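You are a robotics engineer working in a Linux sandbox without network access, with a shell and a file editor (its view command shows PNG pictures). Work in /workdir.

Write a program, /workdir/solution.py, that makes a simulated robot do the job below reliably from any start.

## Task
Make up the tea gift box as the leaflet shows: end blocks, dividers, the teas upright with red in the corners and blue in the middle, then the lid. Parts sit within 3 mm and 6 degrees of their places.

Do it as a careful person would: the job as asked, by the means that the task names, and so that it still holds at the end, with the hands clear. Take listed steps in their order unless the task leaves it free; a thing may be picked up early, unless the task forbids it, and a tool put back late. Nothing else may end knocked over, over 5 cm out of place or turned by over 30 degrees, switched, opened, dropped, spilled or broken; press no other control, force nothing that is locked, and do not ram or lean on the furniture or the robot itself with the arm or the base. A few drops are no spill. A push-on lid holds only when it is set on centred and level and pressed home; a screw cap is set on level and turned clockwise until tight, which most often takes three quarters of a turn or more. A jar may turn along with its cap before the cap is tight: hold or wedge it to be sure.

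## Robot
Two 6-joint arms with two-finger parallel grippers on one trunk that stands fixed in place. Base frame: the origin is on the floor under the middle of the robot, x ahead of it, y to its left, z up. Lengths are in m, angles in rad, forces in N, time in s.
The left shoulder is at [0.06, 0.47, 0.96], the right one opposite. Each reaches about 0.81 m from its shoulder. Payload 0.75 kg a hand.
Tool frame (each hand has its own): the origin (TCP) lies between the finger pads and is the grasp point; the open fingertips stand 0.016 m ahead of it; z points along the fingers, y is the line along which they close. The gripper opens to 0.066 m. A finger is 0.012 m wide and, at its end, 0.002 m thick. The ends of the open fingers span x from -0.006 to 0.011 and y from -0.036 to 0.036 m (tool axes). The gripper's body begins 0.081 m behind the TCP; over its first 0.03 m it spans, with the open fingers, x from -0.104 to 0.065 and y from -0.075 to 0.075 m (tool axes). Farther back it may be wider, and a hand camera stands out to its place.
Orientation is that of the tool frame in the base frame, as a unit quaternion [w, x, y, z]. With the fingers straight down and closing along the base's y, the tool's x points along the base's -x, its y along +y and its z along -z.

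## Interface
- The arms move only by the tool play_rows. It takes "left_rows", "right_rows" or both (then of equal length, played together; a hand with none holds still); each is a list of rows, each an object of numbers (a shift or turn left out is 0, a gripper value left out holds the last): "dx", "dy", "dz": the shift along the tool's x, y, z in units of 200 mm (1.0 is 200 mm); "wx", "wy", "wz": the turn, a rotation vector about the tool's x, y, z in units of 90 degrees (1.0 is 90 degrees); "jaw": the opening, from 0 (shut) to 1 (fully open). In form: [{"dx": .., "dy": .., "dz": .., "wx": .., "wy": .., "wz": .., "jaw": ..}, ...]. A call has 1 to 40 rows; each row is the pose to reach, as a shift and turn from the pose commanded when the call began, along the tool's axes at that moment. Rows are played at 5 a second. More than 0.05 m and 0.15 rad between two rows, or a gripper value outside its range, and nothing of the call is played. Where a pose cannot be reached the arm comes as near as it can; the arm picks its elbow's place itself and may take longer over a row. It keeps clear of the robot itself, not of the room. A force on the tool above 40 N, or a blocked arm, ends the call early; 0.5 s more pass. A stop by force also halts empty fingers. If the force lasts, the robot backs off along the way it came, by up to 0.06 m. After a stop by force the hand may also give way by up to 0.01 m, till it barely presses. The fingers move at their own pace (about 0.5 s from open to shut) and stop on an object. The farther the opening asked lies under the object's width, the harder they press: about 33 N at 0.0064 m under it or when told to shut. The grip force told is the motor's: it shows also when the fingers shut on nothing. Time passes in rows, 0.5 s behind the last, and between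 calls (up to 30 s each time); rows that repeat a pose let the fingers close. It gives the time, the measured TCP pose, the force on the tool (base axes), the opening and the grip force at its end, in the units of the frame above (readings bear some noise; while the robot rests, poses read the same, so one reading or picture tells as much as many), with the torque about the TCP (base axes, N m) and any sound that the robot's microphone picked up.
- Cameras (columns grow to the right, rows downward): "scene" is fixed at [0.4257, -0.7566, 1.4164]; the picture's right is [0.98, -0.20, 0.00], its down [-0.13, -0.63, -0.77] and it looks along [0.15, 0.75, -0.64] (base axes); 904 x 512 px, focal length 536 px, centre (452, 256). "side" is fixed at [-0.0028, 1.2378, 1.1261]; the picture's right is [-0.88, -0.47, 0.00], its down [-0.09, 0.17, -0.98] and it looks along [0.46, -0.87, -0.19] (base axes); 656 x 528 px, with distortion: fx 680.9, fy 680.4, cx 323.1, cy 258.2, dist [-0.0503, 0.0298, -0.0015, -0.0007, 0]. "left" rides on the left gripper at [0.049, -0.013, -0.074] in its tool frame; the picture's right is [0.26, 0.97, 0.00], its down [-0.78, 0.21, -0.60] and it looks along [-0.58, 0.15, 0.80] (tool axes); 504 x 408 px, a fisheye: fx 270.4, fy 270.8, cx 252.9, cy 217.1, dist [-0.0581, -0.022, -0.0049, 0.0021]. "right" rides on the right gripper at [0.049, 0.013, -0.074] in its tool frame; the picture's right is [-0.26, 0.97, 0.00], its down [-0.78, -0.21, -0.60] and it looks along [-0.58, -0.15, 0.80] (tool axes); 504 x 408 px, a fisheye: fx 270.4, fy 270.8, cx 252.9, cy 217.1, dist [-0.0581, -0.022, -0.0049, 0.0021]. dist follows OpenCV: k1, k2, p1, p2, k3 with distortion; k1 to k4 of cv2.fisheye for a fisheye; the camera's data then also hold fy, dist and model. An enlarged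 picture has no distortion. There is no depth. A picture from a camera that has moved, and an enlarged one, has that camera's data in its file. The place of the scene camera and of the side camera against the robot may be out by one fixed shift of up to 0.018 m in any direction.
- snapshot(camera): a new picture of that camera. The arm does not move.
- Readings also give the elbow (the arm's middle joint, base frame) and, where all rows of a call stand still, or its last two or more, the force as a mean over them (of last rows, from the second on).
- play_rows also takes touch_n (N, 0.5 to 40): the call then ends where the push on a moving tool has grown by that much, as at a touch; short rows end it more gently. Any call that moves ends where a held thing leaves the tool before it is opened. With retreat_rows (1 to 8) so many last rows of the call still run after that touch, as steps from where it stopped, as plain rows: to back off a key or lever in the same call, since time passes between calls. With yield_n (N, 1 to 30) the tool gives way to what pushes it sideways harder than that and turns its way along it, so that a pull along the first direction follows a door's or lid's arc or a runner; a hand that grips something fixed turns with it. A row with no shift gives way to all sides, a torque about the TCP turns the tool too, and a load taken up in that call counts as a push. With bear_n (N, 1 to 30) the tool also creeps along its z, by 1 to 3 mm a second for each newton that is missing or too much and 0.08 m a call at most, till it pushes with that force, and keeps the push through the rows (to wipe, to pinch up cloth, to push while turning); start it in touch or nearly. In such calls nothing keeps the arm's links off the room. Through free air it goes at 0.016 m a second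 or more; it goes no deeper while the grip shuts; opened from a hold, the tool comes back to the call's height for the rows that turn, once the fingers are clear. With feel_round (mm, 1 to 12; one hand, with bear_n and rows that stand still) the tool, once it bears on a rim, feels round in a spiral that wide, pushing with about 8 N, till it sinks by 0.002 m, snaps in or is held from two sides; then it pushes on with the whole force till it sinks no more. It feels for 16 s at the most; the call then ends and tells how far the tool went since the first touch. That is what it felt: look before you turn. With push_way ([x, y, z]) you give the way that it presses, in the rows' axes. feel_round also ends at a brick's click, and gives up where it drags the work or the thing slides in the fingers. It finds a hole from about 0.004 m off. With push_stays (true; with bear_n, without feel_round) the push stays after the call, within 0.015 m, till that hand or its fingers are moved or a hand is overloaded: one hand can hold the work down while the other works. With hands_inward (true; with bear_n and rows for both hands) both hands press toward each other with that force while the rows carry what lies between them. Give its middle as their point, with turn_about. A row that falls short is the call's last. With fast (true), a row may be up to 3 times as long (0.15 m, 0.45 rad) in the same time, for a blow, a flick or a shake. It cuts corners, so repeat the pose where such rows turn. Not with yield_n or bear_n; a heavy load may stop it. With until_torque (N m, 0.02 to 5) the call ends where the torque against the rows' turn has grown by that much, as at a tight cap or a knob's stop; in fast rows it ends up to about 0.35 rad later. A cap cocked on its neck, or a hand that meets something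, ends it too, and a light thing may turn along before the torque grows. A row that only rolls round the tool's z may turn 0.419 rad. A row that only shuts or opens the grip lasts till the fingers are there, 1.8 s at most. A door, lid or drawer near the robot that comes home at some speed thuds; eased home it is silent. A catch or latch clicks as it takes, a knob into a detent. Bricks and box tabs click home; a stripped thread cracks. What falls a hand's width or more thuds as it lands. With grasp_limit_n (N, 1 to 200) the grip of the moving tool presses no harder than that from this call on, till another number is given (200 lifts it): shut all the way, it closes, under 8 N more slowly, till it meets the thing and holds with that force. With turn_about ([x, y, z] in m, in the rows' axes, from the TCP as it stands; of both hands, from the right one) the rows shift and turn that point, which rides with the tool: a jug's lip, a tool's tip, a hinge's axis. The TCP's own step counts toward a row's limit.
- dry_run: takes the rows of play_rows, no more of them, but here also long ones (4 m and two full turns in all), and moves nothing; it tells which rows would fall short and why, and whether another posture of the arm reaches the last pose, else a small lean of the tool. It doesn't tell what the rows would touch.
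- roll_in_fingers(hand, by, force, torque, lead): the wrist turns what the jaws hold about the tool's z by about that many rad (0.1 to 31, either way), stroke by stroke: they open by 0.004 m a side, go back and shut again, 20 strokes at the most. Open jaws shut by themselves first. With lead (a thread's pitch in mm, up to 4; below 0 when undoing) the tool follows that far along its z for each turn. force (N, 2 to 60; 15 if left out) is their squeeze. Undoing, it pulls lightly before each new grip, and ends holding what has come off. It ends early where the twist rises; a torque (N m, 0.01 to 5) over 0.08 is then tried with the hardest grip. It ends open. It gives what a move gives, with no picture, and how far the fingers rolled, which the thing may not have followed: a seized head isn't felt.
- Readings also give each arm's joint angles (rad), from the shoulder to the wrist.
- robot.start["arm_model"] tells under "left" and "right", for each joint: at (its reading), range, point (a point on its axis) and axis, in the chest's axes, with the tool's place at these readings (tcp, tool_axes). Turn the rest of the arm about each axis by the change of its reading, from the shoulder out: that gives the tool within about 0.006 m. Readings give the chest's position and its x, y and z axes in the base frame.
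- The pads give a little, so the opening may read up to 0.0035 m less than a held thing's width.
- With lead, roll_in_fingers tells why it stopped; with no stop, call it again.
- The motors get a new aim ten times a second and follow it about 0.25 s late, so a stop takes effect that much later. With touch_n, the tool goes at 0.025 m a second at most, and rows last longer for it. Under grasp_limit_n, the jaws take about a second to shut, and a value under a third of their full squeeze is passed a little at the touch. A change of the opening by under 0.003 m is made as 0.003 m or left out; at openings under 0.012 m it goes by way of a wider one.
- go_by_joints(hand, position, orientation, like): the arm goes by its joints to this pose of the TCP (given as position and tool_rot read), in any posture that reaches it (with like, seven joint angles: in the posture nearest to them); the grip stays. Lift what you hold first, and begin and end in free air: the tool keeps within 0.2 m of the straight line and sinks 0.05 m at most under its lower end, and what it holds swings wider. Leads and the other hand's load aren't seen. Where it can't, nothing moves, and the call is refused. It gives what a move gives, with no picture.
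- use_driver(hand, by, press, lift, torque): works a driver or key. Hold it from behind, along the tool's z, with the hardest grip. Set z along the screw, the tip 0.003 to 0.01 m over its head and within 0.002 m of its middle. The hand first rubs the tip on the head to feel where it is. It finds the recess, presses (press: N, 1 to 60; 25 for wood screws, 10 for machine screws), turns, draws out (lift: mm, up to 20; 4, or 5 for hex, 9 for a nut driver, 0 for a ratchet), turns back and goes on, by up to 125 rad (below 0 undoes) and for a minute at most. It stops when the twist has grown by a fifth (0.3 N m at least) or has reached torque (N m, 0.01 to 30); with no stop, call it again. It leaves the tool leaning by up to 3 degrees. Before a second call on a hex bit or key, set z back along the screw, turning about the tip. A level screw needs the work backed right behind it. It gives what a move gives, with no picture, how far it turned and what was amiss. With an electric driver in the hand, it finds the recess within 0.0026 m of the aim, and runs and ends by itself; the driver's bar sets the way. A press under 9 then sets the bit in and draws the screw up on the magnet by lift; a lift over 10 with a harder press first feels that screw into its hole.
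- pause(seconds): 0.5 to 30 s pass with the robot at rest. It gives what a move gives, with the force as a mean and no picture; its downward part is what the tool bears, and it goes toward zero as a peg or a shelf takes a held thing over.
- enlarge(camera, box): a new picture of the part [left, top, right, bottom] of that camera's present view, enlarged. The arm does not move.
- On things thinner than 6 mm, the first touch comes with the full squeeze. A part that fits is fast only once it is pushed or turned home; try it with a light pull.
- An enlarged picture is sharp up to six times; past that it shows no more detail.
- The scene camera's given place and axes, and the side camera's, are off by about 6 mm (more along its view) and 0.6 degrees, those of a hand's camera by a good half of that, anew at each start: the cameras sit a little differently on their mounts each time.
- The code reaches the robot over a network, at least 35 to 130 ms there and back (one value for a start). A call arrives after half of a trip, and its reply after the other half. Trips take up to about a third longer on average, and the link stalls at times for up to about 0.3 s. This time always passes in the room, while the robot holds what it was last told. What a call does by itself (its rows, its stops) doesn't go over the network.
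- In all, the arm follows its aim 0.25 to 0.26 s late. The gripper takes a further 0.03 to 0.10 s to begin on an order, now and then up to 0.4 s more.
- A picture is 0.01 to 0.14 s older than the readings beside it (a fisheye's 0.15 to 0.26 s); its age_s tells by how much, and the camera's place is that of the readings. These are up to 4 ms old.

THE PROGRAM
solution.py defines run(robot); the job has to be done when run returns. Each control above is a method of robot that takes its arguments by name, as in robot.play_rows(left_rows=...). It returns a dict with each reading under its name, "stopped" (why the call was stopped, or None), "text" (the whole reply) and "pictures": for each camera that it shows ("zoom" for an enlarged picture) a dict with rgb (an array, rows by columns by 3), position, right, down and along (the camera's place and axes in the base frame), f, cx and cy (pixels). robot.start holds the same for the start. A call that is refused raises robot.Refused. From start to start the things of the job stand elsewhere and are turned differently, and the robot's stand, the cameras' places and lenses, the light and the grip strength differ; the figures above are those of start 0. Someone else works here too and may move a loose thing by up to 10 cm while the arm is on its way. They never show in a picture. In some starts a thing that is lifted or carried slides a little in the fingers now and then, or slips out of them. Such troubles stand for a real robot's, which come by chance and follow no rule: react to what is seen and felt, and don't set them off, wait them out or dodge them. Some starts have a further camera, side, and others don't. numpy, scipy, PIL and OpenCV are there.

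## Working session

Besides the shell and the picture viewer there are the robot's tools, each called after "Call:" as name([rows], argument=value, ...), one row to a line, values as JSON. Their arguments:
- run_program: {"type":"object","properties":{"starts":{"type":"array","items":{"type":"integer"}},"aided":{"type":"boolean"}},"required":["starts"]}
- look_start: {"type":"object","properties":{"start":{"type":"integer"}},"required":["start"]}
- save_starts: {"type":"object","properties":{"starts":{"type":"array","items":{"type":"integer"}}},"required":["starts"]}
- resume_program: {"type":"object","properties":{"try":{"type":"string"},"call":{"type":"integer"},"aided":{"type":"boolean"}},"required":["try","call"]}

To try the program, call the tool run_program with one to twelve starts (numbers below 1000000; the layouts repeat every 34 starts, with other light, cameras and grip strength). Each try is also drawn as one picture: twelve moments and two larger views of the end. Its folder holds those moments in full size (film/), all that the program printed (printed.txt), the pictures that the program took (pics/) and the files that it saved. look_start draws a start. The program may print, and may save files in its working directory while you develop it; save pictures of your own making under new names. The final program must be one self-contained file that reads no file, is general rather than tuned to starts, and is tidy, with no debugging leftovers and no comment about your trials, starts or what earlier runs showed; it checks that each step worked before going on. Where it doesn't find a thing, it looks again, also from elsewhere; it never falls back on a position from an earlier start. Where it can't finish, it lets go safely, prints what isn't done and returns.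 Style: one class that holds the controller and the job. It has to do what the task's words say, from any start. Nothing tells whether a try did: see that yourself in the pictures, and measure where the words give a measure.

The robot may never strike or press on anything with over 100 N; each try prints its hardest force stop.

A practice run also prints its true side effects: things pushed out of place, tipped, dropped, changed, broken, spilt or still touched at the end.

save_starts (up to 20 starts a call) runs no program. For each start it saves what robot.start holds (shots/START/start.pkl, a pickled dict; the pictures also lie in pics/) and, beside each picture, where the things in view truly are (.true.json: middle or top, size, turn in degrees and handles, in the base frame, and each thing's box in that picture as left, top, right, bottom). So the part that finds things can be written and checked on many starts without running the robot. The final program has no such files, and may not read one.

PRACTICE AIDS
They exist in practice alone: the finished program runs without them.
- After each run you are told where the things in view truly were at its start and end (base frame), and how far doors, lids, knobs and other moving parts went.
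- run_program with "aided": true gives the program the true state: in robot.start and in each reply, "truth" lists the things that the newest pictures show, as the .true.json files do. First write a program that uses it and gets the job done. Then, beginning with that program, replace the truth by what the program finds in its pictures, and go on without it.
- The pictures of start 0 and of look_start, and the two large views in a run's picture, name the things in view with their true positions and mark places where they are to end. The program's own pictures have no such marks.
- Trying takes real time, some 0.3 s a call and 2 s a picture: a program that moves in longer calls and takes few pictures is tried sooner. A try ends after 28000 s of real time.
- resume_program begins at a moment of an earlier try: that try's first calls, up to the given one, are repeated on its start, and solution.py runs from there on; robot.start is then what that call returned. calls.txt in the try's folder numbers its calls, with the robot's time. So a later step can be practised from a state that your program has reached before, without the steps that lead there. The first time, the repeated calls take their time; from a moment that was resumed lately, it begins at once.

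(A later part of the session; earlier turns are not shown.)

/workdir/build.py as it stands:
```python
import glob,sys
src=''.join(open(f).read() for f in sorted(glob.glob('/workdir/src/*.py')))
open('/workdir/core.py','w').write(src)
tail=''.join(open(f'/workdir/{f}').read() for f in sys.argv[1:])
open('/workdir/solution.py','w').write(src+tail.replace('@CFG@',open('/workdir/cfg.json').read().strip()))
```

```bash
cd /workdir && cat src/10_geom.py src/15_arm.py src/20_shapes.py
```

```text
import itertools
import math
from types import SimpleNamespace as Bag

import cv2
import numpy as np
from scipy.linalg import block_diag
from scipy.spatial import ConvexHull
from scipy.spatial.transform import Rotation

MM = 1e-3
DEG = math.pi / 180


# ---------------------------------------------------------------- poses (4 x 4 matrices)

def pose(rotation=None, position=(0, 0, 0)):
    T = np.eye(4)
    if rotation is not None:
        T[:3, :3] = rotation
    T[:3, 3] = position
    return T


def shift(x=0.0, y=0.0, z=0.0):
    return pose(None, (x, y, z))


def inv(T):
    return pose(T[:3, :3].T, -T[:3, :3].T @ T[:3, 3])


def apply(T, points):
    return np.asarray(points) @ T[:3, :3].T + T[:3, 3]


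def rot(vector):
    return cv2.Rodrigues(np.asarray(vector, float))[0]


def rot_y(angle):
    c, s = math.cos(angle), math.sin(angle)
    return np.array([[c, 0, s], [0, 1, 0], [-s, 0, c]])


def rot_z(angle):
    c, s = math.cos(angle), math.sin(angle)
    return np.array([[c, -s, 0], [s, c, 0], [0, 0, 1]])


def rotvec(rotation):
    return Rotation.from_matrix(rotation).as_rotvec()


def twist(v):
    """The pose that shifts by v[:3] and turns by the rotation vector v[3:]."""
    return pose(rot(v[3:]), v[:3])


def untwist(T):
    return np.r_[T[:3, 3], rotvec(T[:3, :3])]


def adjoint(T):
    """Takes a small twist in T's own frame to the frame in which T is given."""
    A = np.zeros((6, 6))
    A[:3, :3] = A[3:, 3:] = T[:3, :3]
    A[:3, 3:] = np.cross(T[:3, 3], T[:3, :3].T).T
    return A


def flat(x, y, yaw, z=0.0):
    return pose(rot_z(yaw), (x, y, z))


def yaw_of(T):
    return math.atan2(T[1, 0] - T[0, 1], T[0, 0] + T[1, 1])


def wrap(angle, period=2 * math.pi):
    return (angle + period / 2) % period - period / 2


def lean_of(T):
    return math.acos(min(1.0, T[2, 2]))


def between(A, B, t):
    turn = rot(t * rotvec(A[:3, :3].T @ B[:3, :3]))
    return pose(A[:3, :3] @ turn, A[:3, 3] + t * (B[:3, 3] - A[:3, 3]))


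def gap(A, B):
    """Distance and angle between two poses."""
    return np.linalg.norm(A[:3, 3] - B[:3, 3]), np.linalg.norm(rotvec(A[:3, :3].T @ B[:3, :3]))


# ---------------------------------------------------------------- an arm, seen from its shoulder
# Joints: waist, shoulder, elbow, forearm roll, wrist pitch, wrist roll.

UPPER_ARM, BEND, FOREARM, WRIST = math.hypot(0.3, 0.06), math.atan2(0.06, 0.3), 0.3, 0.1997
JOINT_LOW = np.array([-2.0, -1.2, 0.55, -1.5, 0.2, -2.95])
JOINT_HIGH = np.array([2.0, 1.15, 2.7, 1.5, 2.1, 2.95])
JOINT_SLACK = np.array([0.1, 0.1, 0.2, 0.2, 0.1, 0.12])     # what plans leave for corrections
PINCH = shift(4 * MM, 0, 16 * MM)           # the middle between the fingertips, in the tool's frame
JAW_SPAN = 66 * MM


def arm_pose(q):
    """The tool's pose at these joint angles, and its twist for a turn of each joint."""
    waist = rot_z(q[0])
    fore = waist @ rot_y(q[1] + q[2])
    rolled = fore @ rot_z(q[3])
    R = rolled @ rot_y(q[4]) @ rot_z(q[5])
    elbow = waist @ rot_y(q[1] + BEND)[:, 2] * UPPER_ARM
    wrist = elbow + fore[:, 2] * FOREARM
    tool = wrist + R[:, 2] * WRIST
    axes = np.array([waist[:, 2], waist[:, 1], waist[:, 1], fore[:, 2], rolled[:, 1], R[:, 2]])
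    levers = tool - np.array([np.zeros(3), np.zeros(3), elbow, wrist, wrist, wrist])
    return pose(R, tool), np.hstack([np.cross(axes, levers) @ R, axes @ R]).T


def arm_joints(T):
    """The joint angles for one tool pose or an array of them; beyond reach the arm is straight."""
    x, y, z = np.moveaxis(T[..., :3, 3] - T[..., :3, 2] * WRIST, -1, 0)
    waist, out = np.arctan2(y, x), np.hypot(x, y)
    cosine = np.clip((out ** 2 + z ** 2 - UPPER_ARM ** 2 - FOREARM ** 2) / (2 * UPPER_ARM * FOREARM), -1, 1)
    elbow = np.arccos(cosine)
    upper = np.arctan2(out, z) - np.arctan2(FOREARM * np.sin(elbow), UPPER_ARM + FOREARM * cosine)
    ca, sa, cf, sf = (f(a)[..., None] for a in (waist, upper + elbow) for f in (np.cos, np.sin))
    radial = ca * T[..., 0, :3] + sa * T[..., 1, :3]
    across = ca * T[..., 1, :3] - sa * T[..., 0, :3]
    under, ahead = cf * radial - sf * T[..., 2, :3], sf * radial + cf * T[..., 2, :3]
    return np.stack([waist, upper - BEND, elbow + BEND, np.arctan2(across[..., 2], under[..., 2]),
                     np.arccos(np.clip(ahead[..., 2], -1, 1)), np.arctan2(ahead[..., 1], -ahead[..., 0])], -1)


def usual_lag(q):
    """How far the joints come to rest from their aims, when they were rising and when falling."""
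    reach = UPPER_ARM * math.sin(q[1] + BEND) + FOREARM * math.sin(q[1] + q[2])
    return np.array([[-3, 5, 1, -3.5, -5, -2.5], [3, 70 * reach, 17, 3.5, 5, 2.5]]) * 1e-3


def pointing(yaw, tilt=0.0, lean=0.0):
    """A tool that points down, tilted toward yaw about the line of its jaws and leaning along it."""
    return pose(rot_z(yaw) @ rot((lean, 0, 0)) @ rot_y(math.pi - tilt))


# ---------------------------------------------------------------- shapes of the parts
# A shape is a set of convex solids, for occlusion, and of the edges that a camera sees.
# Its origin is in the middle of its foot. Measures are in millimetres until shape() is done.

NONE, GREEN, RED, YELLOW, BLUE, DARK, WHITE, WOOD, HAND = range(9)


def extrude(outline, axis, low, high):
    """Corners and edges of a flat outline drawn out along an axis."""
    a, b = (np.insert(np.array(outline, float), axis, level, axis=1) for level in (low, high))
    edges = np.concatenate([np.stack([a, np.roll(a, 1, 0)], 1), np.stack([b, np.roll(b, 1, 0)], 1),
                            np.stack([a, b], 1)])
    return np.vstack([a, b]), edges


def rectangle(x, y):
    return [(-x, -y), (x, -y), (x, y), (-x, y)]


def circle(radius, count=24):
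    angles = np.arange(count) * 2 * math.pi / count
    return radius * np.c_[np.cos(angles), np.sin(angles)]


def cuboid(xs, ys, zs):
    return np.array([(x, y, z) for x in xs for y in ys for z in zs], float)


def shape(solids, edges=(), drums=(), top=None, repeats=2):
    """solids: (corners, colour); edges: arrays of end points; drums: (radius, low, high).

    top is the height at which it is known by its outline; it looks the same `repeats` times a turn.
    """
    planes = []
    for corners, _ in solids:
        faces = ConvexHull(corners * MM).equations
        planes.append(faces[np.unique(np.round(faces, 6) + 0.0, axis=0, return_index=True)[1]])
    corners = np.vstack([c for c, _ in solids]) * MM
    low, high = corners.min(0), corners.max(0)
    return Bag(planes=np.vstack(planes), starts=np.cumsum([0] + [len(p) for p in planes[:-1]]),
               colours=np.array([c for _, c in solids]), low=low, high=high, repeats=repeats,
               middle=(low + high) / 2, radius=np.linalg.norm(high - low) / 2,
               edges=np.concatenate(edges) * MM if len(edges) else np.zeros((0, 2, 3)),
               drums=np.array(drums).reshape(-1, 3) * MM, top=high[2] if top is None else top * MM,
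               solids=solids)


def box_shape(x=88.5, y=72.5, height=40.0, wall=2.5, floor=4.0):
    solids = []
    for s in (-1, 1):
        solids += [(cuboid((-x, x), (s * y, s * (y - wall)), (0, height)), GREEN),
                   (cuboid((s * x, s * (x - wall)), (-y, y), (0, height)), GREEN)]
    solids.append((cuboid((-x + wall, x - wall), (-y + wall, y - wall), (0, floor)), WHITE))
    return shape(solids, [extrude(rectangle(x, y), 2, 0, height)[1],
                          extrude(rectangle(x - wall, y - wall), 2, floor, height)[1]])


def block_shape(x=8.0, y=68.5, height=56.0, at=23.5, groove=1.9, depth=5.7):
    """The grooves are in the face at +x."""
    outline = [(-x, y), (-x, -y), (x, -y)]
    for c in (-at, at):
        outline += [(x, c - groove), (x - depth, c - groove), (x - depth, c + groove), (x, c + groove)]
    solids = [(cuboid((-x, x - depth), (-y, y), (0, height)), DARK)]
    solids += [(cuboid((x - depth, x), ys, (0, height)), DARK)
               for ys in ((-y, -at - groove), (groove - at, at - groove), (at + groove, y))]
    return shape(solids, [extrude(outline + [(x, y)], 2, 0, height)[1]], repeats=1)


def divider_shape(x, slots_up, colour, y=1.6, height=36.0, at=23.5, slot=1.8, bevel=2.0):
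    """It runs along x; two slots reach half way in from the top or from the bottom."""
    def place(points):
        return [(a, b if slots_up else height - b) for a, b in points]

    half, solids = height / 2, []
    outline = [(x - bevel, height), (x, height - bevel), (x, bevel), (x - bevel, 0),
               (bevel - x, 0), (-x, bevel), (-x, height - bevel), (bevel - x, height)]
    solids.append(place([(x, half), (x, bevel), (x - bevel, 0), (bevel - x, 0), (-x, bevel), (-x, half)]))
    for c in (-at, at):
        outline += [(c - slot - bevel, height), (c - slot, height - bevel), (c - slot, half),
                    (c + slot, half), (c + slot, height - bevel), (c + slot + bevel, height)]
    for a, b in ((-x, -at - slot), (slot - at, at - slot), (at + slot, x)):
        solids.append(place([(a, half), (a, height - bevel), (a + bevel, height),
                             (b - bevel, height), (b, height - bevel), (b, half)]))
    solids = [(extrude(s, 1, -y, y)[0], colour) for s in solids]
    if not slots_up:
        solids.append((cuboid((bevel - x, x - bevel), (-y, y), (height, height + 0.05)), WHITE))
    return shape(solids, [extrude(place(outline), 1, -y, y)[1]])


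def carton_shape(colour, half=20.5, height=52.5):
    corners, edges = extrude(rectangle(half, half), 2, 0, height)
    return shape([(corners, colour)], [edges], repeats=4)


def tube_shape(radius=20.5, height=52.5):
    return shape([(extrude(circle(radius), 2, 0, height)[0], YELLOW)], drums=[(radius, 0, height)], repeats=16)


def lid_shape(x=92.2, y=76.0, height=36.0, knob=12.0, top=58.0):
    """The gold border and ring that are printed on it are thin layers."""
    corners, edges = extrude(rectangle(x, y), 2, 0, height)
    borders, radii = [rectangle(84.3, 68.2), rectangle(83.0, 66.9)], (30.5, 28.4)
    layers = [(extrude(outline, 2, height - 1, height + 0.02 * (k + 1))[0], (YELLOW, GREEN)[k % 2])
              for k, outline in enumerate(borders + [circle(radius) for radius in radii])]
    return shape([(corners, GREEN), (extrude(circle(knob, 16), 2, height, top)[0], WOOD)] + layers,
                 [edges] + [extrude(outline, 2, height, height)[1][:4] for outline in borders],
                 [(radius, height, height) for radius in radii], top=height)


def rack_shape(dividers=(), x=85.0, y=62.5, height=18.0):
    """dividers: (shape, offset from the rack's origin) of those that are to count as part of it."""
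    corners, edges = extrude(rectangle(x, y), 2, 0, height)
    solids = [(corners, WOOD)] + [(c + at / MM, colour) for form, at in dividers for c, colour in form.solids]
    return shape(solids, [edges] + [(form.edges + at) / MM for form, at in dividers], repeats=1)


def leaflet_shape(y=213.0, height=266.0, back=154.0):
    """Its origin is in the middle of its front foot."""
    corners, _ = extrude([(0, 0), (back, height), (back + 3, height), (back + 3, 0)], 1, -y, y)
    front = corners[[0, 1, 5, 4]]
    return shape([(corners, WHITE)], [np.stack([front, np.roll(front, 1, 0)], 1)], top=0.0, repeats=1)


def fingers_shape(opening, colour=HAND):
    """Both fingers, in the frame of the pinch. They are wedges that meet at their tips."""
    solids, edges = [], []
    for side in (-1, 1):
        def level(h, xs, outer):
            return [(x, side * (opening / MM / 2 + y), -h) for x in xs for y in (0.098 * h, outer)]

        tip, knee, waist = (level(h, (-5.1 - 0.357 * h, 5.1 + 0.194 * h), 1.25 + 0.452 * h) for h in (0, 46, 54))
        root = waist + level(66, (-28, 26), 31) + level(76, (-28, 27), 31) + level(97, (-20, 20), 31)
        solids += [(np.array(tip + waist), colour), (np.array(root), colour)]
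        edges += list(zip(tip, knee)) + [(tip[0], tip[2]), (tip[2], tip[3])]
    return shape(solids, [np.array(edges)])


def hiding_shape(*spans):
    """A rough shape that only serves to tell what the robot hides."""
    return shape([(cuboid(*span), HAND) for span in spans])


GRIPPER = hiding_shape(((-24, 24), (-78, 78), (-78, -115)), ((-108, 72), (-32, 32), (-62, -125)),
                       ((-38, 38), (-42, 42), (-100, -225)))
LINK = hiding_shape(((-45, 45), (-45, 45), (-30, 330)))
SHAPES = {'box': box_shape(), 'lid': lid_shape(), 'rack': rack_shape(), 'leaflet': leaflet_shape(),
          'block': block_shape(), 'long': divider_shape(74.0, True, WHITE),
          'cross': divider_shape(68.5, False, WOOD), 'red': carton_shape(RED), 'blue': carton_shape(BLUE),
          'yellow': tube_shape()}
RACK_PLACES = [(kind, np.array([0, (k - 1.5) * 32, 10]) * MM) for k, kind in enumerate(['long', 'cross'] * 2)]
FULL_RACK = rack_shape([(SHAPES[kind], at) for kind, at in RACK_PLACES])
```

```bash
cd /workdir && python build.py tail.py tail_dev.py && cat src/30_vision.py src/35_grasps.py
```

```text
# ---------------------------------------------------------------- seeing shapes in a picture
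# An item is a pair: a shape and its pose in the camera's frame.

BENCH_TINT = np.array([1.08, 1.0, 0.78])    # pictures are balanced so that the bench has this colour


def ramp(value, low, high):
    return np.clip((value - low) / (high - low), 0, 1)


def colour_maps(rgb):
    """How much each pixel looks like each colour of the parts, from 0 to 1; NONE is the bench."""
    r, g, b = cv2.split(cv2.GaussianBlur(rgb, (0, 0), 0.8))
    total = r + g + b + 40
    warm = (r - b) / (r + b + 30)
    yellowish = (g - b) / (g + b + 30)
    reddish = (r - g) / (r + g + 30)
    maps = np.zeros((HAND + 1,) + r.shape, np.float32)
    maps[GREEN] = ramp(-reddish, 0.02, 0.08) * ramp(yellowish, -0.04, -0.01)
    maps[RED] = ramp((r - 2 * g + b) / total, 0.04, 0.12) * ramp(reddish, 0.06, 0.13)
    maps[YELLOW] = ramp(yellowish, 0.18, 0.3) * ramp(reddish, 0.25, 0.17)
    maps[BLUE] = ramp(-yellowish, 0.025, 0.08) * ramp(-warm, 0.07, 0.14)
    plain = 1 - maps[GREEN:BLUE + 1].max(0)
    maps[DARK] = ramp(total, 420, 300) * ramp(warm, 0.11, 0.05) * plain
    maps[WHITE] = ramp(total, 280, 400) * ramp(warm, 0.13, 0.07) * plain
    maps[WOOD] = ramp(warm, 0.17, 0.27) * ramp(reddish, 0.03, 0.08) * (1 - maps[RED])
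    maps[NONE] = plain * (1 - maps[DARK])
    return maps


def camera_pose(picture):
    u, _, vt = np.linalg.svd(np.column_stack([picture['right'], picture['down'], picture['along']]))
    return pose(u @ vt, picture['position'])


def view_of(picture, gains):
    rgb = picture['rgb'].astype(np.float32) * np.float32(gains)
    return Bag(f=picture['f'], centre=np.array([picture['cx'], picture['cy']]) - 0.5,
               size=np.array(rgb.shape[1::-1]), maps=colour_maps(rgb),
               glare=ramp(picture['rgb'][..., 0].astype(np.float32), 235, 250),
               levels=cv2.GaussianBlur(np.sqrt(rgb + 10), (0, 0), 0.6))


def white_balance(pictures):
    """Gains that give the bench, which is the commonest warm colour in the pictures, its own tint."""
    pixels = np.vstack([picture['rgb'][::4, ::4].reshape(-1, 3) for picture in pictures]).astype(float)
    pixels = pixels[(pixels.max(1) < 235) & (pixels[:, 1] > 70) & (pixels[:, 0] > 1.1 * pixels[:, 2])]
    return BENCH_TINT / np.median(pixels / pixels[:, 1:2], axis=0)


def project(view, points):
    return points[..., :2] / np.maximum(points[..., 2:], 0.005) * view.f + view.centre


def rays(view, pixels):
    return np.concatenate([(pixels - view.centre) / view.f, np.ones_like(pixels[..., :1])], -1)


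def inside(view, pixels, margin=0):
    return ((pixels >= margin) & (pixels <= view.size - 1 - margin)).all(-1)


def lookup(image, pixels):
    """The image's values at pixels (an array of any shape by 2), interpolated."""
    count = pixels.size // 2
    grid = np.zeros((-(-max(count, 1) // 256) * 256, 2), np.float32)
    grid[:count] = pixels.reshape(-1, 2)
    values = cv2.remap(image, grid.reshape(-1, 256, 2), None, cv2.INTER_LINEAR)
    return values.reshape(len(grid), -1)[:count].reshape(pixels.shape[:-1] + image.shape[2:])


def cast(items, directions):
    """What rays from the camera meet first: its depth, the item's number and its colour."""
    depth = np.full(len(directions), np.inf)
    owner, colour = np.full(len(directions), -1), np.full(len(directions), NONE)
    units = directions / np.linalg.norm(directions, axis=1, keepdims=True)
    for index, (form, T) in enumerate(items):
        middle = apply(T, form.middle)
        outside = middle @ middle - form.radius ** 2
        near = np.flatnonzero(units @ middle > math.sqrt(outside)) if outside > 0 else np.arange(len(units))
        if not len(near):
            continue
        normals = form.planes[:, :3] @ T[:3, :3].T
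        along = (normals @ directions[near].T).astype(np.float32)
        along[along == 0] = 1e-9
        reach = (normals @ T[:3, 3] - form.planes[:, 3]).astype(np.float32)[:, None] / along
        enter = np.maximum.reduceat(np.where(along < 0, reach, 0), form.starts)
        leave = np.minimum.reduceat(np.where(along > 0, reach, np.inf), form.starts)
        enter[enter >= leave] = np.inf
        first = enter.min(0)
        wins = first < depth[near]
        hit = near[wins]
        depth[hit], owner[hit], colour[hit] = first[wins], index, form.colours[enter.argmin(0)[wins]]
    return depth, owner, colour


def edge_points(form, eye, step):
    """Points along a shape's edges as seen from eye, their tangents and their edges' numbers."""
    edges, distance = [form.edges], math.hypot(eye[0], eye[1])
    for radius, low, high in form.drums:
        if distance > radius:
            for angle in math.atan2(eye[1], eye[0]) + np.array([-1, 1]) * math.acos(radius / distance):
                edges.append([[(radius * math.cos(angle), radius * math.sin(angle), z) for z in (low, high)]])
    edges = np.concatenate(edges)
    spans = edges[:, 1] - edges[:, 0]
    lengths = np.linalg.norm(spans, axis=1)
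    counts = np.round(lengths / step).astype(int)
    number = np.repeat(np.arange(len(edges)), counts)
    fraction = (np.arange(len(number)) - np.repeat(np.cumsum(counts) - counts, counts) + 0.5) / counts[number]
    points = [edges[number, 0] + spans[number] * fraction[:, None]]
    tangents, numbers = [spans[number] / lengths[number, None]], [number]
    for radius, low, high in form.drums:
        ring = circle(1.0, max(16, int(2 * math.pi * radius / step)))
        for j, z in enumerate(np.unique([low, high])):
            points.append(np.c_[ring * radius, np.full(len(ring), z)])
            tangents.append(np.c_[-ring[:, 1], ring[:, 0], np.zeros(len(ring))])
            numbers.append(len(edges) + 4 * j + np.arange(len(ring)) * 4 // len(ring))
    return np.vstack(points), np.vstack(tangents), np.concatenate(numbers)


def visible_edges(view, item, others):
    """The points of an item's edges that the camera should see, and the colours on both sides of them."""
    form, T = item
    eye = inv(T)[:3, 3]
    step = min(5 * max(np.linalg.norm(eye - form.middle), 0.06) / view.f, max(form.radius / 20, 3 * MM))
    points, tangents, edge = edge_points(form, eye, step)
    points = apply(T, points)
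    pixels = project(view, points)
    along = project(view, points + tangents @ T[:3, :3].T * 1e-4) - pixels
    length = np.linalg.norm(along, axis=1)
    keep = (points[:, 2] > 0.02) & inside(view, pixels, 5) & (length * points[:, 2] > 0.25e-4 * view.f)
    points, pixels, edge = points[keep], pixels[keep], edge[keep]
    normal = along[keep, ::-1] * (1, -1) / length[keep, None]
    probes = rays(view, np.vstack([pixels + offset * normal for offset in (0, -2.5, 2.5)]))
    depth, owner, colour = (found.reshape(3, -1) for found in cast([item] + others, probes))
    screened = (owner[1:] > 0) & (depth[1:] < points[:, 2] - 4 * MM)
    keep = (depth[0] > points[:, 2] - 0.4 * MM) & ~screened.any(0) & (colour != HAND).all(0)
    x, y, w = (points[keep, 0] / points[keep, 2], points[keep, 1] / points[keep, 2], 1 / points[keep, 2])
    u, v = normal[keep].T
    rates = view.f * np.column_stack([u * w, v * w, -(u * x + v * y) * w, -u * x * y - v * (1 + y * y),
                                      u * (1 + x * x) + v * x * y, v * x - u * y])
    return Bag(edge=edge[keep], pixel=pixels[keep], normal=normal[keep], colours=colour[1:, keep].T,
               scale=view.f * w, rates=rates @ adjoint(T), outline=(owner[1, keep] == 0) != (owner[2, keep] == 0),
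               share=keep.sum() * step / form.radius)


def edge_candidates(view, samples, reach):
    """For each sample the likeliest edges across it: their offsets in pixels and their merits."""
    offsets = np.arange(-reach - 3, reach + 4)
    line = samples.pixel[:, None] + offsets[None, :, None] * samples.normal[:, None]
    aside = (samples.normal[:, ::-1] * (1.5, -1.5))[:, None]
    profile = sum(lookup(view.levels, line + k * aside) for k in (-1, 0, 1)) / 3
    step = profile[:, 2:] - profile[:, :-2]
    grey = step.mean(2)
    strength = np.sqrt(grey ** 2 + 2 * ((step - grey[..., None]) ** 2).sum(2))
    left, peak, right = strength[:, 1:-3], strength[:, 2:-2], strength[:, 3:-1]
    exact = offsets[3:-3] + 0.5 * (left - right) / np.minimum(left - 2 * peak + right, -1e-6)
    merit = peak ** 2 / (peak ** 2 + 0.35 ** 2) * ((peak > left) & (peak >= right) & (peak > 0.12))
    merit *= inside(view, line[:, 3:-3], 3)
    likeness = np.zeros(line.shape[:2], np.float32)
    for colour in np.unique(samples.colours[samples.colours != NONE]):
        sign = (samples.colours[:, 1] == colour).astype(int) - (samples.colours[:, 0] == colour)
        rows = np.flatnonzero(sign)
        likeness[rows] += sign[rows, None] * lookup(view.maps[colour], line[rows])
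    merit *= np.clip(0.5 + 0.7 * (likeness[:, 5:-1] - likeness[:, 1:-5]), 0.1, 1)
    best = np.argsort(-merit, axis=1)[:, :3 + reach // 5]
    merit = np.take_along_axis(merit, best, 1)
    return np.where(merit > 0, np.take_along_axis(exact, best, 1), 0).astype(np.float32), merit


def search_edges(view, samples, rates, rng):
    """The step, in units of its spread, that lays most samples on edges; rates take it to pixels."""
    reach = int(np.clip(2.7 * np.percentile(np.linalg.norm(rates, axis=1), 97), 4, 48))
    offsets, merit = edge_candidates(view, samples, reach)
    apart = (np.arange(-reach - 1, reach + 2, dtype=np.float32) - offsets[..., None]) ** 2
    rows = np.arange(len(rates)) * (2 * reach + 3) + reach + 1
    trials, blur = np.vstack([np.zeros(6), rng.normal(size=(600, 6))]), max(reach / 7, 1.5)
    while True:
        table = (merit[..., None] * np.exp(apart / (-2 * blur ** 2))).max(1)
        table[:, [0, -1]] = 0
        moved = np.rint(trials @ rates.T).clip(-reach - 1, reach + 1).astype(int)
        score = 120 * table.ravel()[rows + moved].mean(1) - 0.5 * (trials ** 2).sum(1)
        elite = trials[np.argsort(-score)[:40]]
        if blur < 1.1:
            return elite[0]
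        local = np.linalg.cholesky(np.linalg.inv(rates.T @ rates / len(rates) * 3 / blur ** 2 + 2 * np.eye(6)))
        a, b, c = elite[rng.integers(40, size=(3, 300))]
        trials = np.vstack([elite, a + (b - c) * rng.uniform(0, 0.7, (300, 1)) + rng.normal(size=(300, 6)) @ local.T])
        blur *= 0.75


def colour_cover(view, item, others, samples):
    """The share of the item's visible surface that has the colour it should have."""
    low, high = samples.pixel.min(0), samples.pixel.max(0)
    pixels = np.dstack(np.meshgrid(*np.linspace(low, high, 22).T)).reshape(-1, 2)
    _, owner, colour = cast([item] + others, rays(view, pixels))
    agrees = []
    for each in np.unique(colour[owner == 0]):
        likeness = view.maps[each]
        if each in (WHITE, WOOD):
            likeness = 1 - np.maximum(view.maps[GREEN], view.maps[BLUE])
        elif each == YELLOW:
            likeness = np.maximum(likeness, 0.5 * view.glare)
        printed = 1.8 if each in (RED, BLUE) else 1.0
        agrees.append(printed * lookup(likeness, pixels[(owner == 0) & (colour == each)]))
    return float(np.concatenate(agrees).mean()) if agrees else 0.0


def match(view, item, others, spread, rng):
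    """Fits an item to the picture, within a spread (the covariance of its twist) of where it is.

    Gives its pose, the information and the pull of the edges on its twist there, and the share of
    its edges and colour that the picture bears out; None if too little of it is in view.
    """
    form, start = item
    values, vectors = np.linalg.eigh(spread)
    root, z = vectors * np.sqrt(np.maximum(values, 1e-14)), np.zeros(6)
    for blur in (None, 2.2, 1.3, 1.0):
        T = start @ twist(root @ z)
        samples = visible_edges(view, (form, T), others)
        if len(samples.edge) < 14:
            return None
        rates = samples.rates @ root
        if blur is None:
            z = search_edges(view, samples, rates, rng)
            continue
        offsets, merit = edge_candidates(view, samples, int(2 + 2 * blur))
        step = np.zeros(6)
        for _ in range(4):
            near = merit * np.exp(-0.5 * ((offsets - (rates @ step)[:, None]) / blur) ** 2)
            total = near.sum(1)
            wanted, sure = (near * offsets).sum(1) / (total + 1e-9), total / (total + 0.1)
            bias = 0.25 ** 2 + (0.12 * MM * samples.scale) ** 2
            weight = sure / ((0.6 * blur) ** 2 + np.bincount(samples.edge, sure)[samples.edge] * bias)
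            step = np.linalg.solve(rates.T @ (rates * weight[:, None]) + np.eye(6), rates.T @ (weight * wanted) - z)
        z = z + step
    borne, plain = np.minimum(total / 0.25, 1), samples.outline | (samples.colours[:, 0] != samples.colours[:, 1])
    return Bag(pose=T, information=samples.rates.T @ (samples.rates * weight[:, None]),
               pull=samples.rates.T @ (weight * wanted), samples=samples, borne=borne, share=samples.share,
               support=float(np.average(borne, weights=0.4 + 1.6 * plain)),
               cover=colour_cover(view, (form, T), others, samples))


def bench_grid(step, z=0.0):
    x, y = np.meshgrid(np.arange(0.16, 0.96, step), np.arange(-0.8, 0.72, step), indexing='ij')
    return np.dstack([x, y, np.full(x.shape, z)])


def outline_hits(view, camera, form, others, count):
    """Poses on the bench at which the picture, laid flat at the shape's top, shows its outline."""
    step = (2.5 if form.radius < 0.1 else 4) * MM
    grid = bench_grid(step, form.top)
    points = apply(inv(camera), grid)
    seen = inside(view, project(view, points), 3) & (points[..., 2] > 0.03)
    if seen.sum() < 100:
        return []
    rows, columns = np.flatnonzero(seen.any(1)), np.flatnonzero(seen.any(0))
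    crop = np.s_[rows[0]:rows[-1] + 1, columns[0]:columns[-1] + 1]
    grid, points, seen = grid[crop], points[crop], seen[crop]
    seen[seen] = cast(others, points[seen] / points[seen][:, 2:])[0] > points[seen][:, 2]
    seen = cv2.erode(seen.astype(np.float32), np.ones((3, 3)))
    pixels = project(view, points)
    levels = lookup(view.levels, pixels)
    gx, gy = (cv2.Sobel(levels, -1, dx, 1 - dx) * seen[..., None] for dx in (0, 1))
    energy, *field = (cv2.GaussianBlur(part.sum(2), (0, 0), 0.9)
                      for part in (gx * gx + gy * gy, gy * gy - gx * gx, -2 * gx * gy))
    field = [part / (energy + 12) for part in field]
    colour = cv2.GaussianBlur(lookup(view.maps[form.colours[0]], pixels) * seen, (0, 0), 1.0)
    outline, tangents, _ = edge_points(form, np.zeros(3), step / 2)
    level = (np.abs(outline[:, 2] - form.top) < 1e-4) & (np.abs(tangents[:, 2]) < 0.1)
    outline, angles = outline[level], np.arctan2(tangents[level, 1], tangents[level, 0])
    half = int(np.linalg.norm(outline, axis=1).max() / step) + 2
    turns = max(1, round(2 * math.pi / max(form.repeats, 2) / (2.0 * step / form.radius)))
    best, best_yaw = np.zeros(seen.shape, np.float32), np.zeros(seen.shape)
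    for yaw in np.arange(turns) * 2 * math.pi / max(form.repeats, 2) / turns:
        def mean_along(image, values):
            kernel = np.zeros((2 * half + 1,) * 2, np.float32)
            np.add.at(kernel, tuple(np.rint(outline @ rot_z(yaw).T / step + half).astype(int).T[:2]), values)
            return cv2.filter2D(image, -1, kernel / len(outline), borderType=cv2.BORDER_CONSTANT)

        edges = mean_along(field[0], np.cos(2 * (angles + yaw))) + mean_along(field[1], np.sin(2 * (angles + yaw)))
        score = np.maximum(edges, 0) * (0.1 + np.minimum(mean_along(colour, 1.0), 0.5))
        best_yaw[score > best] = yaw
        best = np.maximum(best, score)
    peaks = np.argwhere((best == cv2.dilate(best, np.ones((9, 9)))) & (best > 0.03))
    peaks = peaks[np.argsort(-best[tuple(peaks.T)])[:count]]
    return [flat(*grid[i, j, :2], best_yaw[i, j]) for i, j in peaks]


# ---------------------------------------------------------------- the job's places and grasps
# The work frame is the base frame with its origin raised to the bench top.

BENCH_HEIGHT = 0.74                         # a first guess; the pictures measure it
FLOOR, PITCH = 4 * MM, 47 * MM              # the box's floor, and from cell to cell
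CLEAR = 80 * MM                             # what is carried passes over everything at this height
STAND_FRONT = 0.24                          # the robot's own stand is higher than the parts
PICTURE = [110, 30, 400, 300]               # the part of a hand camera's view that is used
TALL_PICTURE = [130, 0, 380, 280]           # the same with a divider in the hand
TEAS, DIVIDERS = ('yellow', 'blue', 'red'), ('long', 'cross')
COUNTS = {'box': 1, 'lid': 1, 'rack': 1, 'leaflet': 1, 'block': 2, 'red': 4, 'yellow': 4, 'blue': 1}
SURVEYS = {'left': np.array([(0.42, 0.10), (0.62, 0.10), (0.63, 0.38), (0.40, 0.36)]),
           'right': np.array([(0.48, 0.03), (0.42, -0.14), (0.64, -0.12), (0.65, -0.42), (0.40, -0.40)])}
PLACES = (
    [('block', flat(-side * 77.3 * MM, 0, math.pi * (side < 0), FLOOR)) for side in (1, -1)]
    + [('long', flat(0, side * PITCH / 2, 0, FLOOR)) for side in (1, -1)]
    + [('cross', flat(side * PITCH / 2, 0, math.pi / 2, FLOOR)) for side in (1, -1)]
    + [('yellow', flat(i * PITCH, j * PITCH, 0, FLOOR)) for i, j in ((1, 0), (-1, 0), (0, 1), (0, -1))]
    + [('blue', flat(0, 0, 0, FLOOR))]
    + [('red', flat(i * PITCH, j * PITCH, 0, FLOOR)) for i in (1, -1) for j in (1, -1)]
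    + [('lid', flat(0, 0, 0, 27 * MM))])
PHASES = (('block',), ('long',), ('cross',), TEAS + ('lid',))
UNREACHABLE = 60.0                          # a cost from which on a way of holding is ruled out
EXTRA_MOVE = 3.5                            # the cost of setting a part down on the way, or of a drag


def grip(width, opening, force, top, depth, yaws, tilts, weight, leans=(0,), offsets=(0,)):
    """How a part is held, in millimetres, newtons and degrees; weight is how much exactness it needs.

    The tool's poses are in the part's frame. Leaning and off-centre ones only serve to move it about the
    bench; held are the poses once the part has turned square to the fingers.
    """
    def tools(ways):
        return np.array([flat(0, 0, yaw * DEG, (top - depth) * MM) @ shift(offset * MM)
                         @ pointing(0, tilt * DEG, lean * DEG) @ inv(PINCH) for yaw, tilt, lean, offset in ways])

    ways = np.array(list(itertools.product(yaws, tilts, leans, offsets)), float)
    _, tilt, lean, offset = ways.T
    return Bag(width=width * MM, opening=opening * MM, force=force, weight=weight, tools=tools(ways),
               held=tools(ways * (1, 1, 0, 1)), plain=(lean == 0) & (offset == 0) & (tilt < 45),
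               cost=((tilt - 3) / 22) ** 2 + (tilt < 0) * 0.3 + (lean / 7) ** 2 + np.abs(offset) / 25)


def gate(level, play, search=(0, 0), aside=0.0, pitch=0.0, sway=0.0):
    """A rim or a gap that a part has to pass on its way in, in millimetres and degrees.

    level is the height of the middle of its foot there, play how far off it may be along its own axes, and
    search how far apart further tries are along the box's. It is held aside along its length and pitched,
    with one end or the other leading, and the wrist sways it about to feel for the gap.
    """
    return Bag(level=level * MM, play=np.array(play) * MM, search=np.array(search) * MM, sway=sway * DEG,
               offsets=[pose(rot_y(end * pitch * DEG), (end * aside * MM, 0, 0)) for end in (1, -1)])


TILTS = (-20, -10, 0, 7, 14, 21, 28)
FAR_TILTS = TILTS + (35, 42, 49)
GRIPS = {'block': grip(16, 36, 26, 56, 12, (90, -90), FAR_TILTS, 1.2, (0, -15, 15, -28, 28), (0, -30, -52)),
         'long': grip(3, 16, 30, 36, 11, (0,), TILTS, 2.0),
         'cross': grip(3, 16, 30, 36, 10, (0,), TILTS, 1.4),
         'red': grip(41, 62, 10, 52.5, 10, (0,), FAR_TILTS, 1.4, (0, -18, 18), (0, -9)),
         'yellow': grip(41, 62, 10, 52.5, 10, (0,), FAR_TILTS, 1.4),
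         'lid': grip(22, 50, 30, 58, 12, range(0, 180, 20), TILTS + (35,), 1.5)}
GRIPS['blue'] = GRIPS['red']
GATES = {'block': [gate(40, (4, 3, 3), (2, 2))],
         'long': [gate(67.2, (1.2, 1.0, 2), (1.0, 0.5), pitch=-5, sway=2.2),
                  gate(54.3, (4, 4, 7), (0.8, 0.3), aside=-1.5, pitch=-5, sway=2.2)],
         'cross': [gate(40, (0.9, 0.9, 2), (0.6, 1.1))],
         **dict.fromkeys(TEAS, [gate(60, (1.5, 1.5, 3), (-1.5, 0.5)), gate(40, (0.8, 0.8, 2.5), (1.3, 1.5))])}
PROBE_DEPTH = 5.5 * MM
PROBES = ((0, 0), (1, 1), (1, -1), (-1, 1), (-1, -1), (0, 0))
BLOCK_SLANTS = np.array([flat(36 * MM, 0, turn * DEG) for turn in (24, -24)])
WALL_PINCHES = np.array([shift(x * MM, y * MM, 28 * MM) @ pointing(yaw * DEG + turn, tilt * DEG) @ inv(PINCH)
                         for along in (-47, 0, 47) for side in (1, -1)
                         for x, y, yaw in ((along, side * 71.2, 0), (side * 87.2, along * 0.8, 90))
                         for turn in (0, math.pi) for tilt in (0, 12, 24, 34)])
WALL_COSTS = 8 * (1 + WALL_PINCHES[:, 2, 2])
WALL_OPENING = 22 * MM


def symmetries(form):
    return np.array([flat(0, 0, 2 * math.pi * k / form.repeats) for k in range(form.repeats)])


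def turned_like(T, wanted, repeats):
    """Of the poses in which a shape looks as at T, the one whose yaw is nearest to the wanted one's."""
    apart = yaw_of(wanted) - yaw_of(T)
    return T @ flat(0, 0, apart - wrap(apart, 2 * math.pi / repeats))


def hand_points(opening):
    """Points on the outside of the fingers, the gripper's body and its cameras, in the tool's frame."""
    points = [(4 + x, side * (opening / MM / 2 + 1.25 + 0.452 * h), 16 - h) for side in (-1, 1)
              for h in (0, 5, 10, 16, 24, 36, 50, 66) for x in (-5.1 - 0.357 * h, 0, 5.1 + 0.194 * h)]
    for xs, ys, zs in (((-20, 20), (-75, 75), (-81,)), ((35, 67), (-28, 0, 28), (-68, -95)),
                       ((-104, -70), (-25, 25), (-81, -120)), ((-40, 40), (-40, 40), (-190,))):
        points += list(cuboid(xs, ys, zs))
    return np.array(points) * MM


def corners_of(form):
    return cuboid(*zip(form.low, form.high))


def footprint(form):
    """Points at most 25 mm apart over the rectangle that a shape covers."""
    xs, ys = (np.linspace(low, high, int((high - low) / 0.025) + 2) for low, high in zip(form.low[:2], form.high))
    return cuboid(xs, ys, (0,))


def carry_points(poses, points):
    """The points at each of an array of poses."""
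    return np.swapaxes(poses[..., :3, :3] @ points.T + poses[..., :3, 3:], -1, -2)


def distance_to(form, T, points):
    """About how far points are from a shape at pose T; below zero they are in it."""
    local = apply(inv(T), points)
    apart = np.maximum(form.low - local, local - form.high).max(-1)
    near = apart < 30 * MM
    heights = local[near] @ form.planes[:, :3].T + form.planes[:, 3]
    apart[near] = np.maximum.reduceat(heights, form.starts, axis=1).min(1) if near.any() else 0
    return apart


def flat_distance(form, poses, points):
    """How far the nearest of some points is from a shape's footprint, at each of an array of poses."""
    local = (points[:, :2] - poses[..., None, :2, 3]) @ poses[..., :2, :2]
    beyond = np.maximum(form.low[:2] - local, local - form.high[:2])
    return (np.linalg.norm(np.maximum(beyond, 0), axis=-1) + np.minimum(beyond.max(-1), 0)).min(-1)


def lifted(poses, height):
    poses = poses.copy()
    poses[..., 2, 3] += height
    return poses


Setback = RuntimeWarning                    # a step went wrong, and the job goes on from what is seen
```

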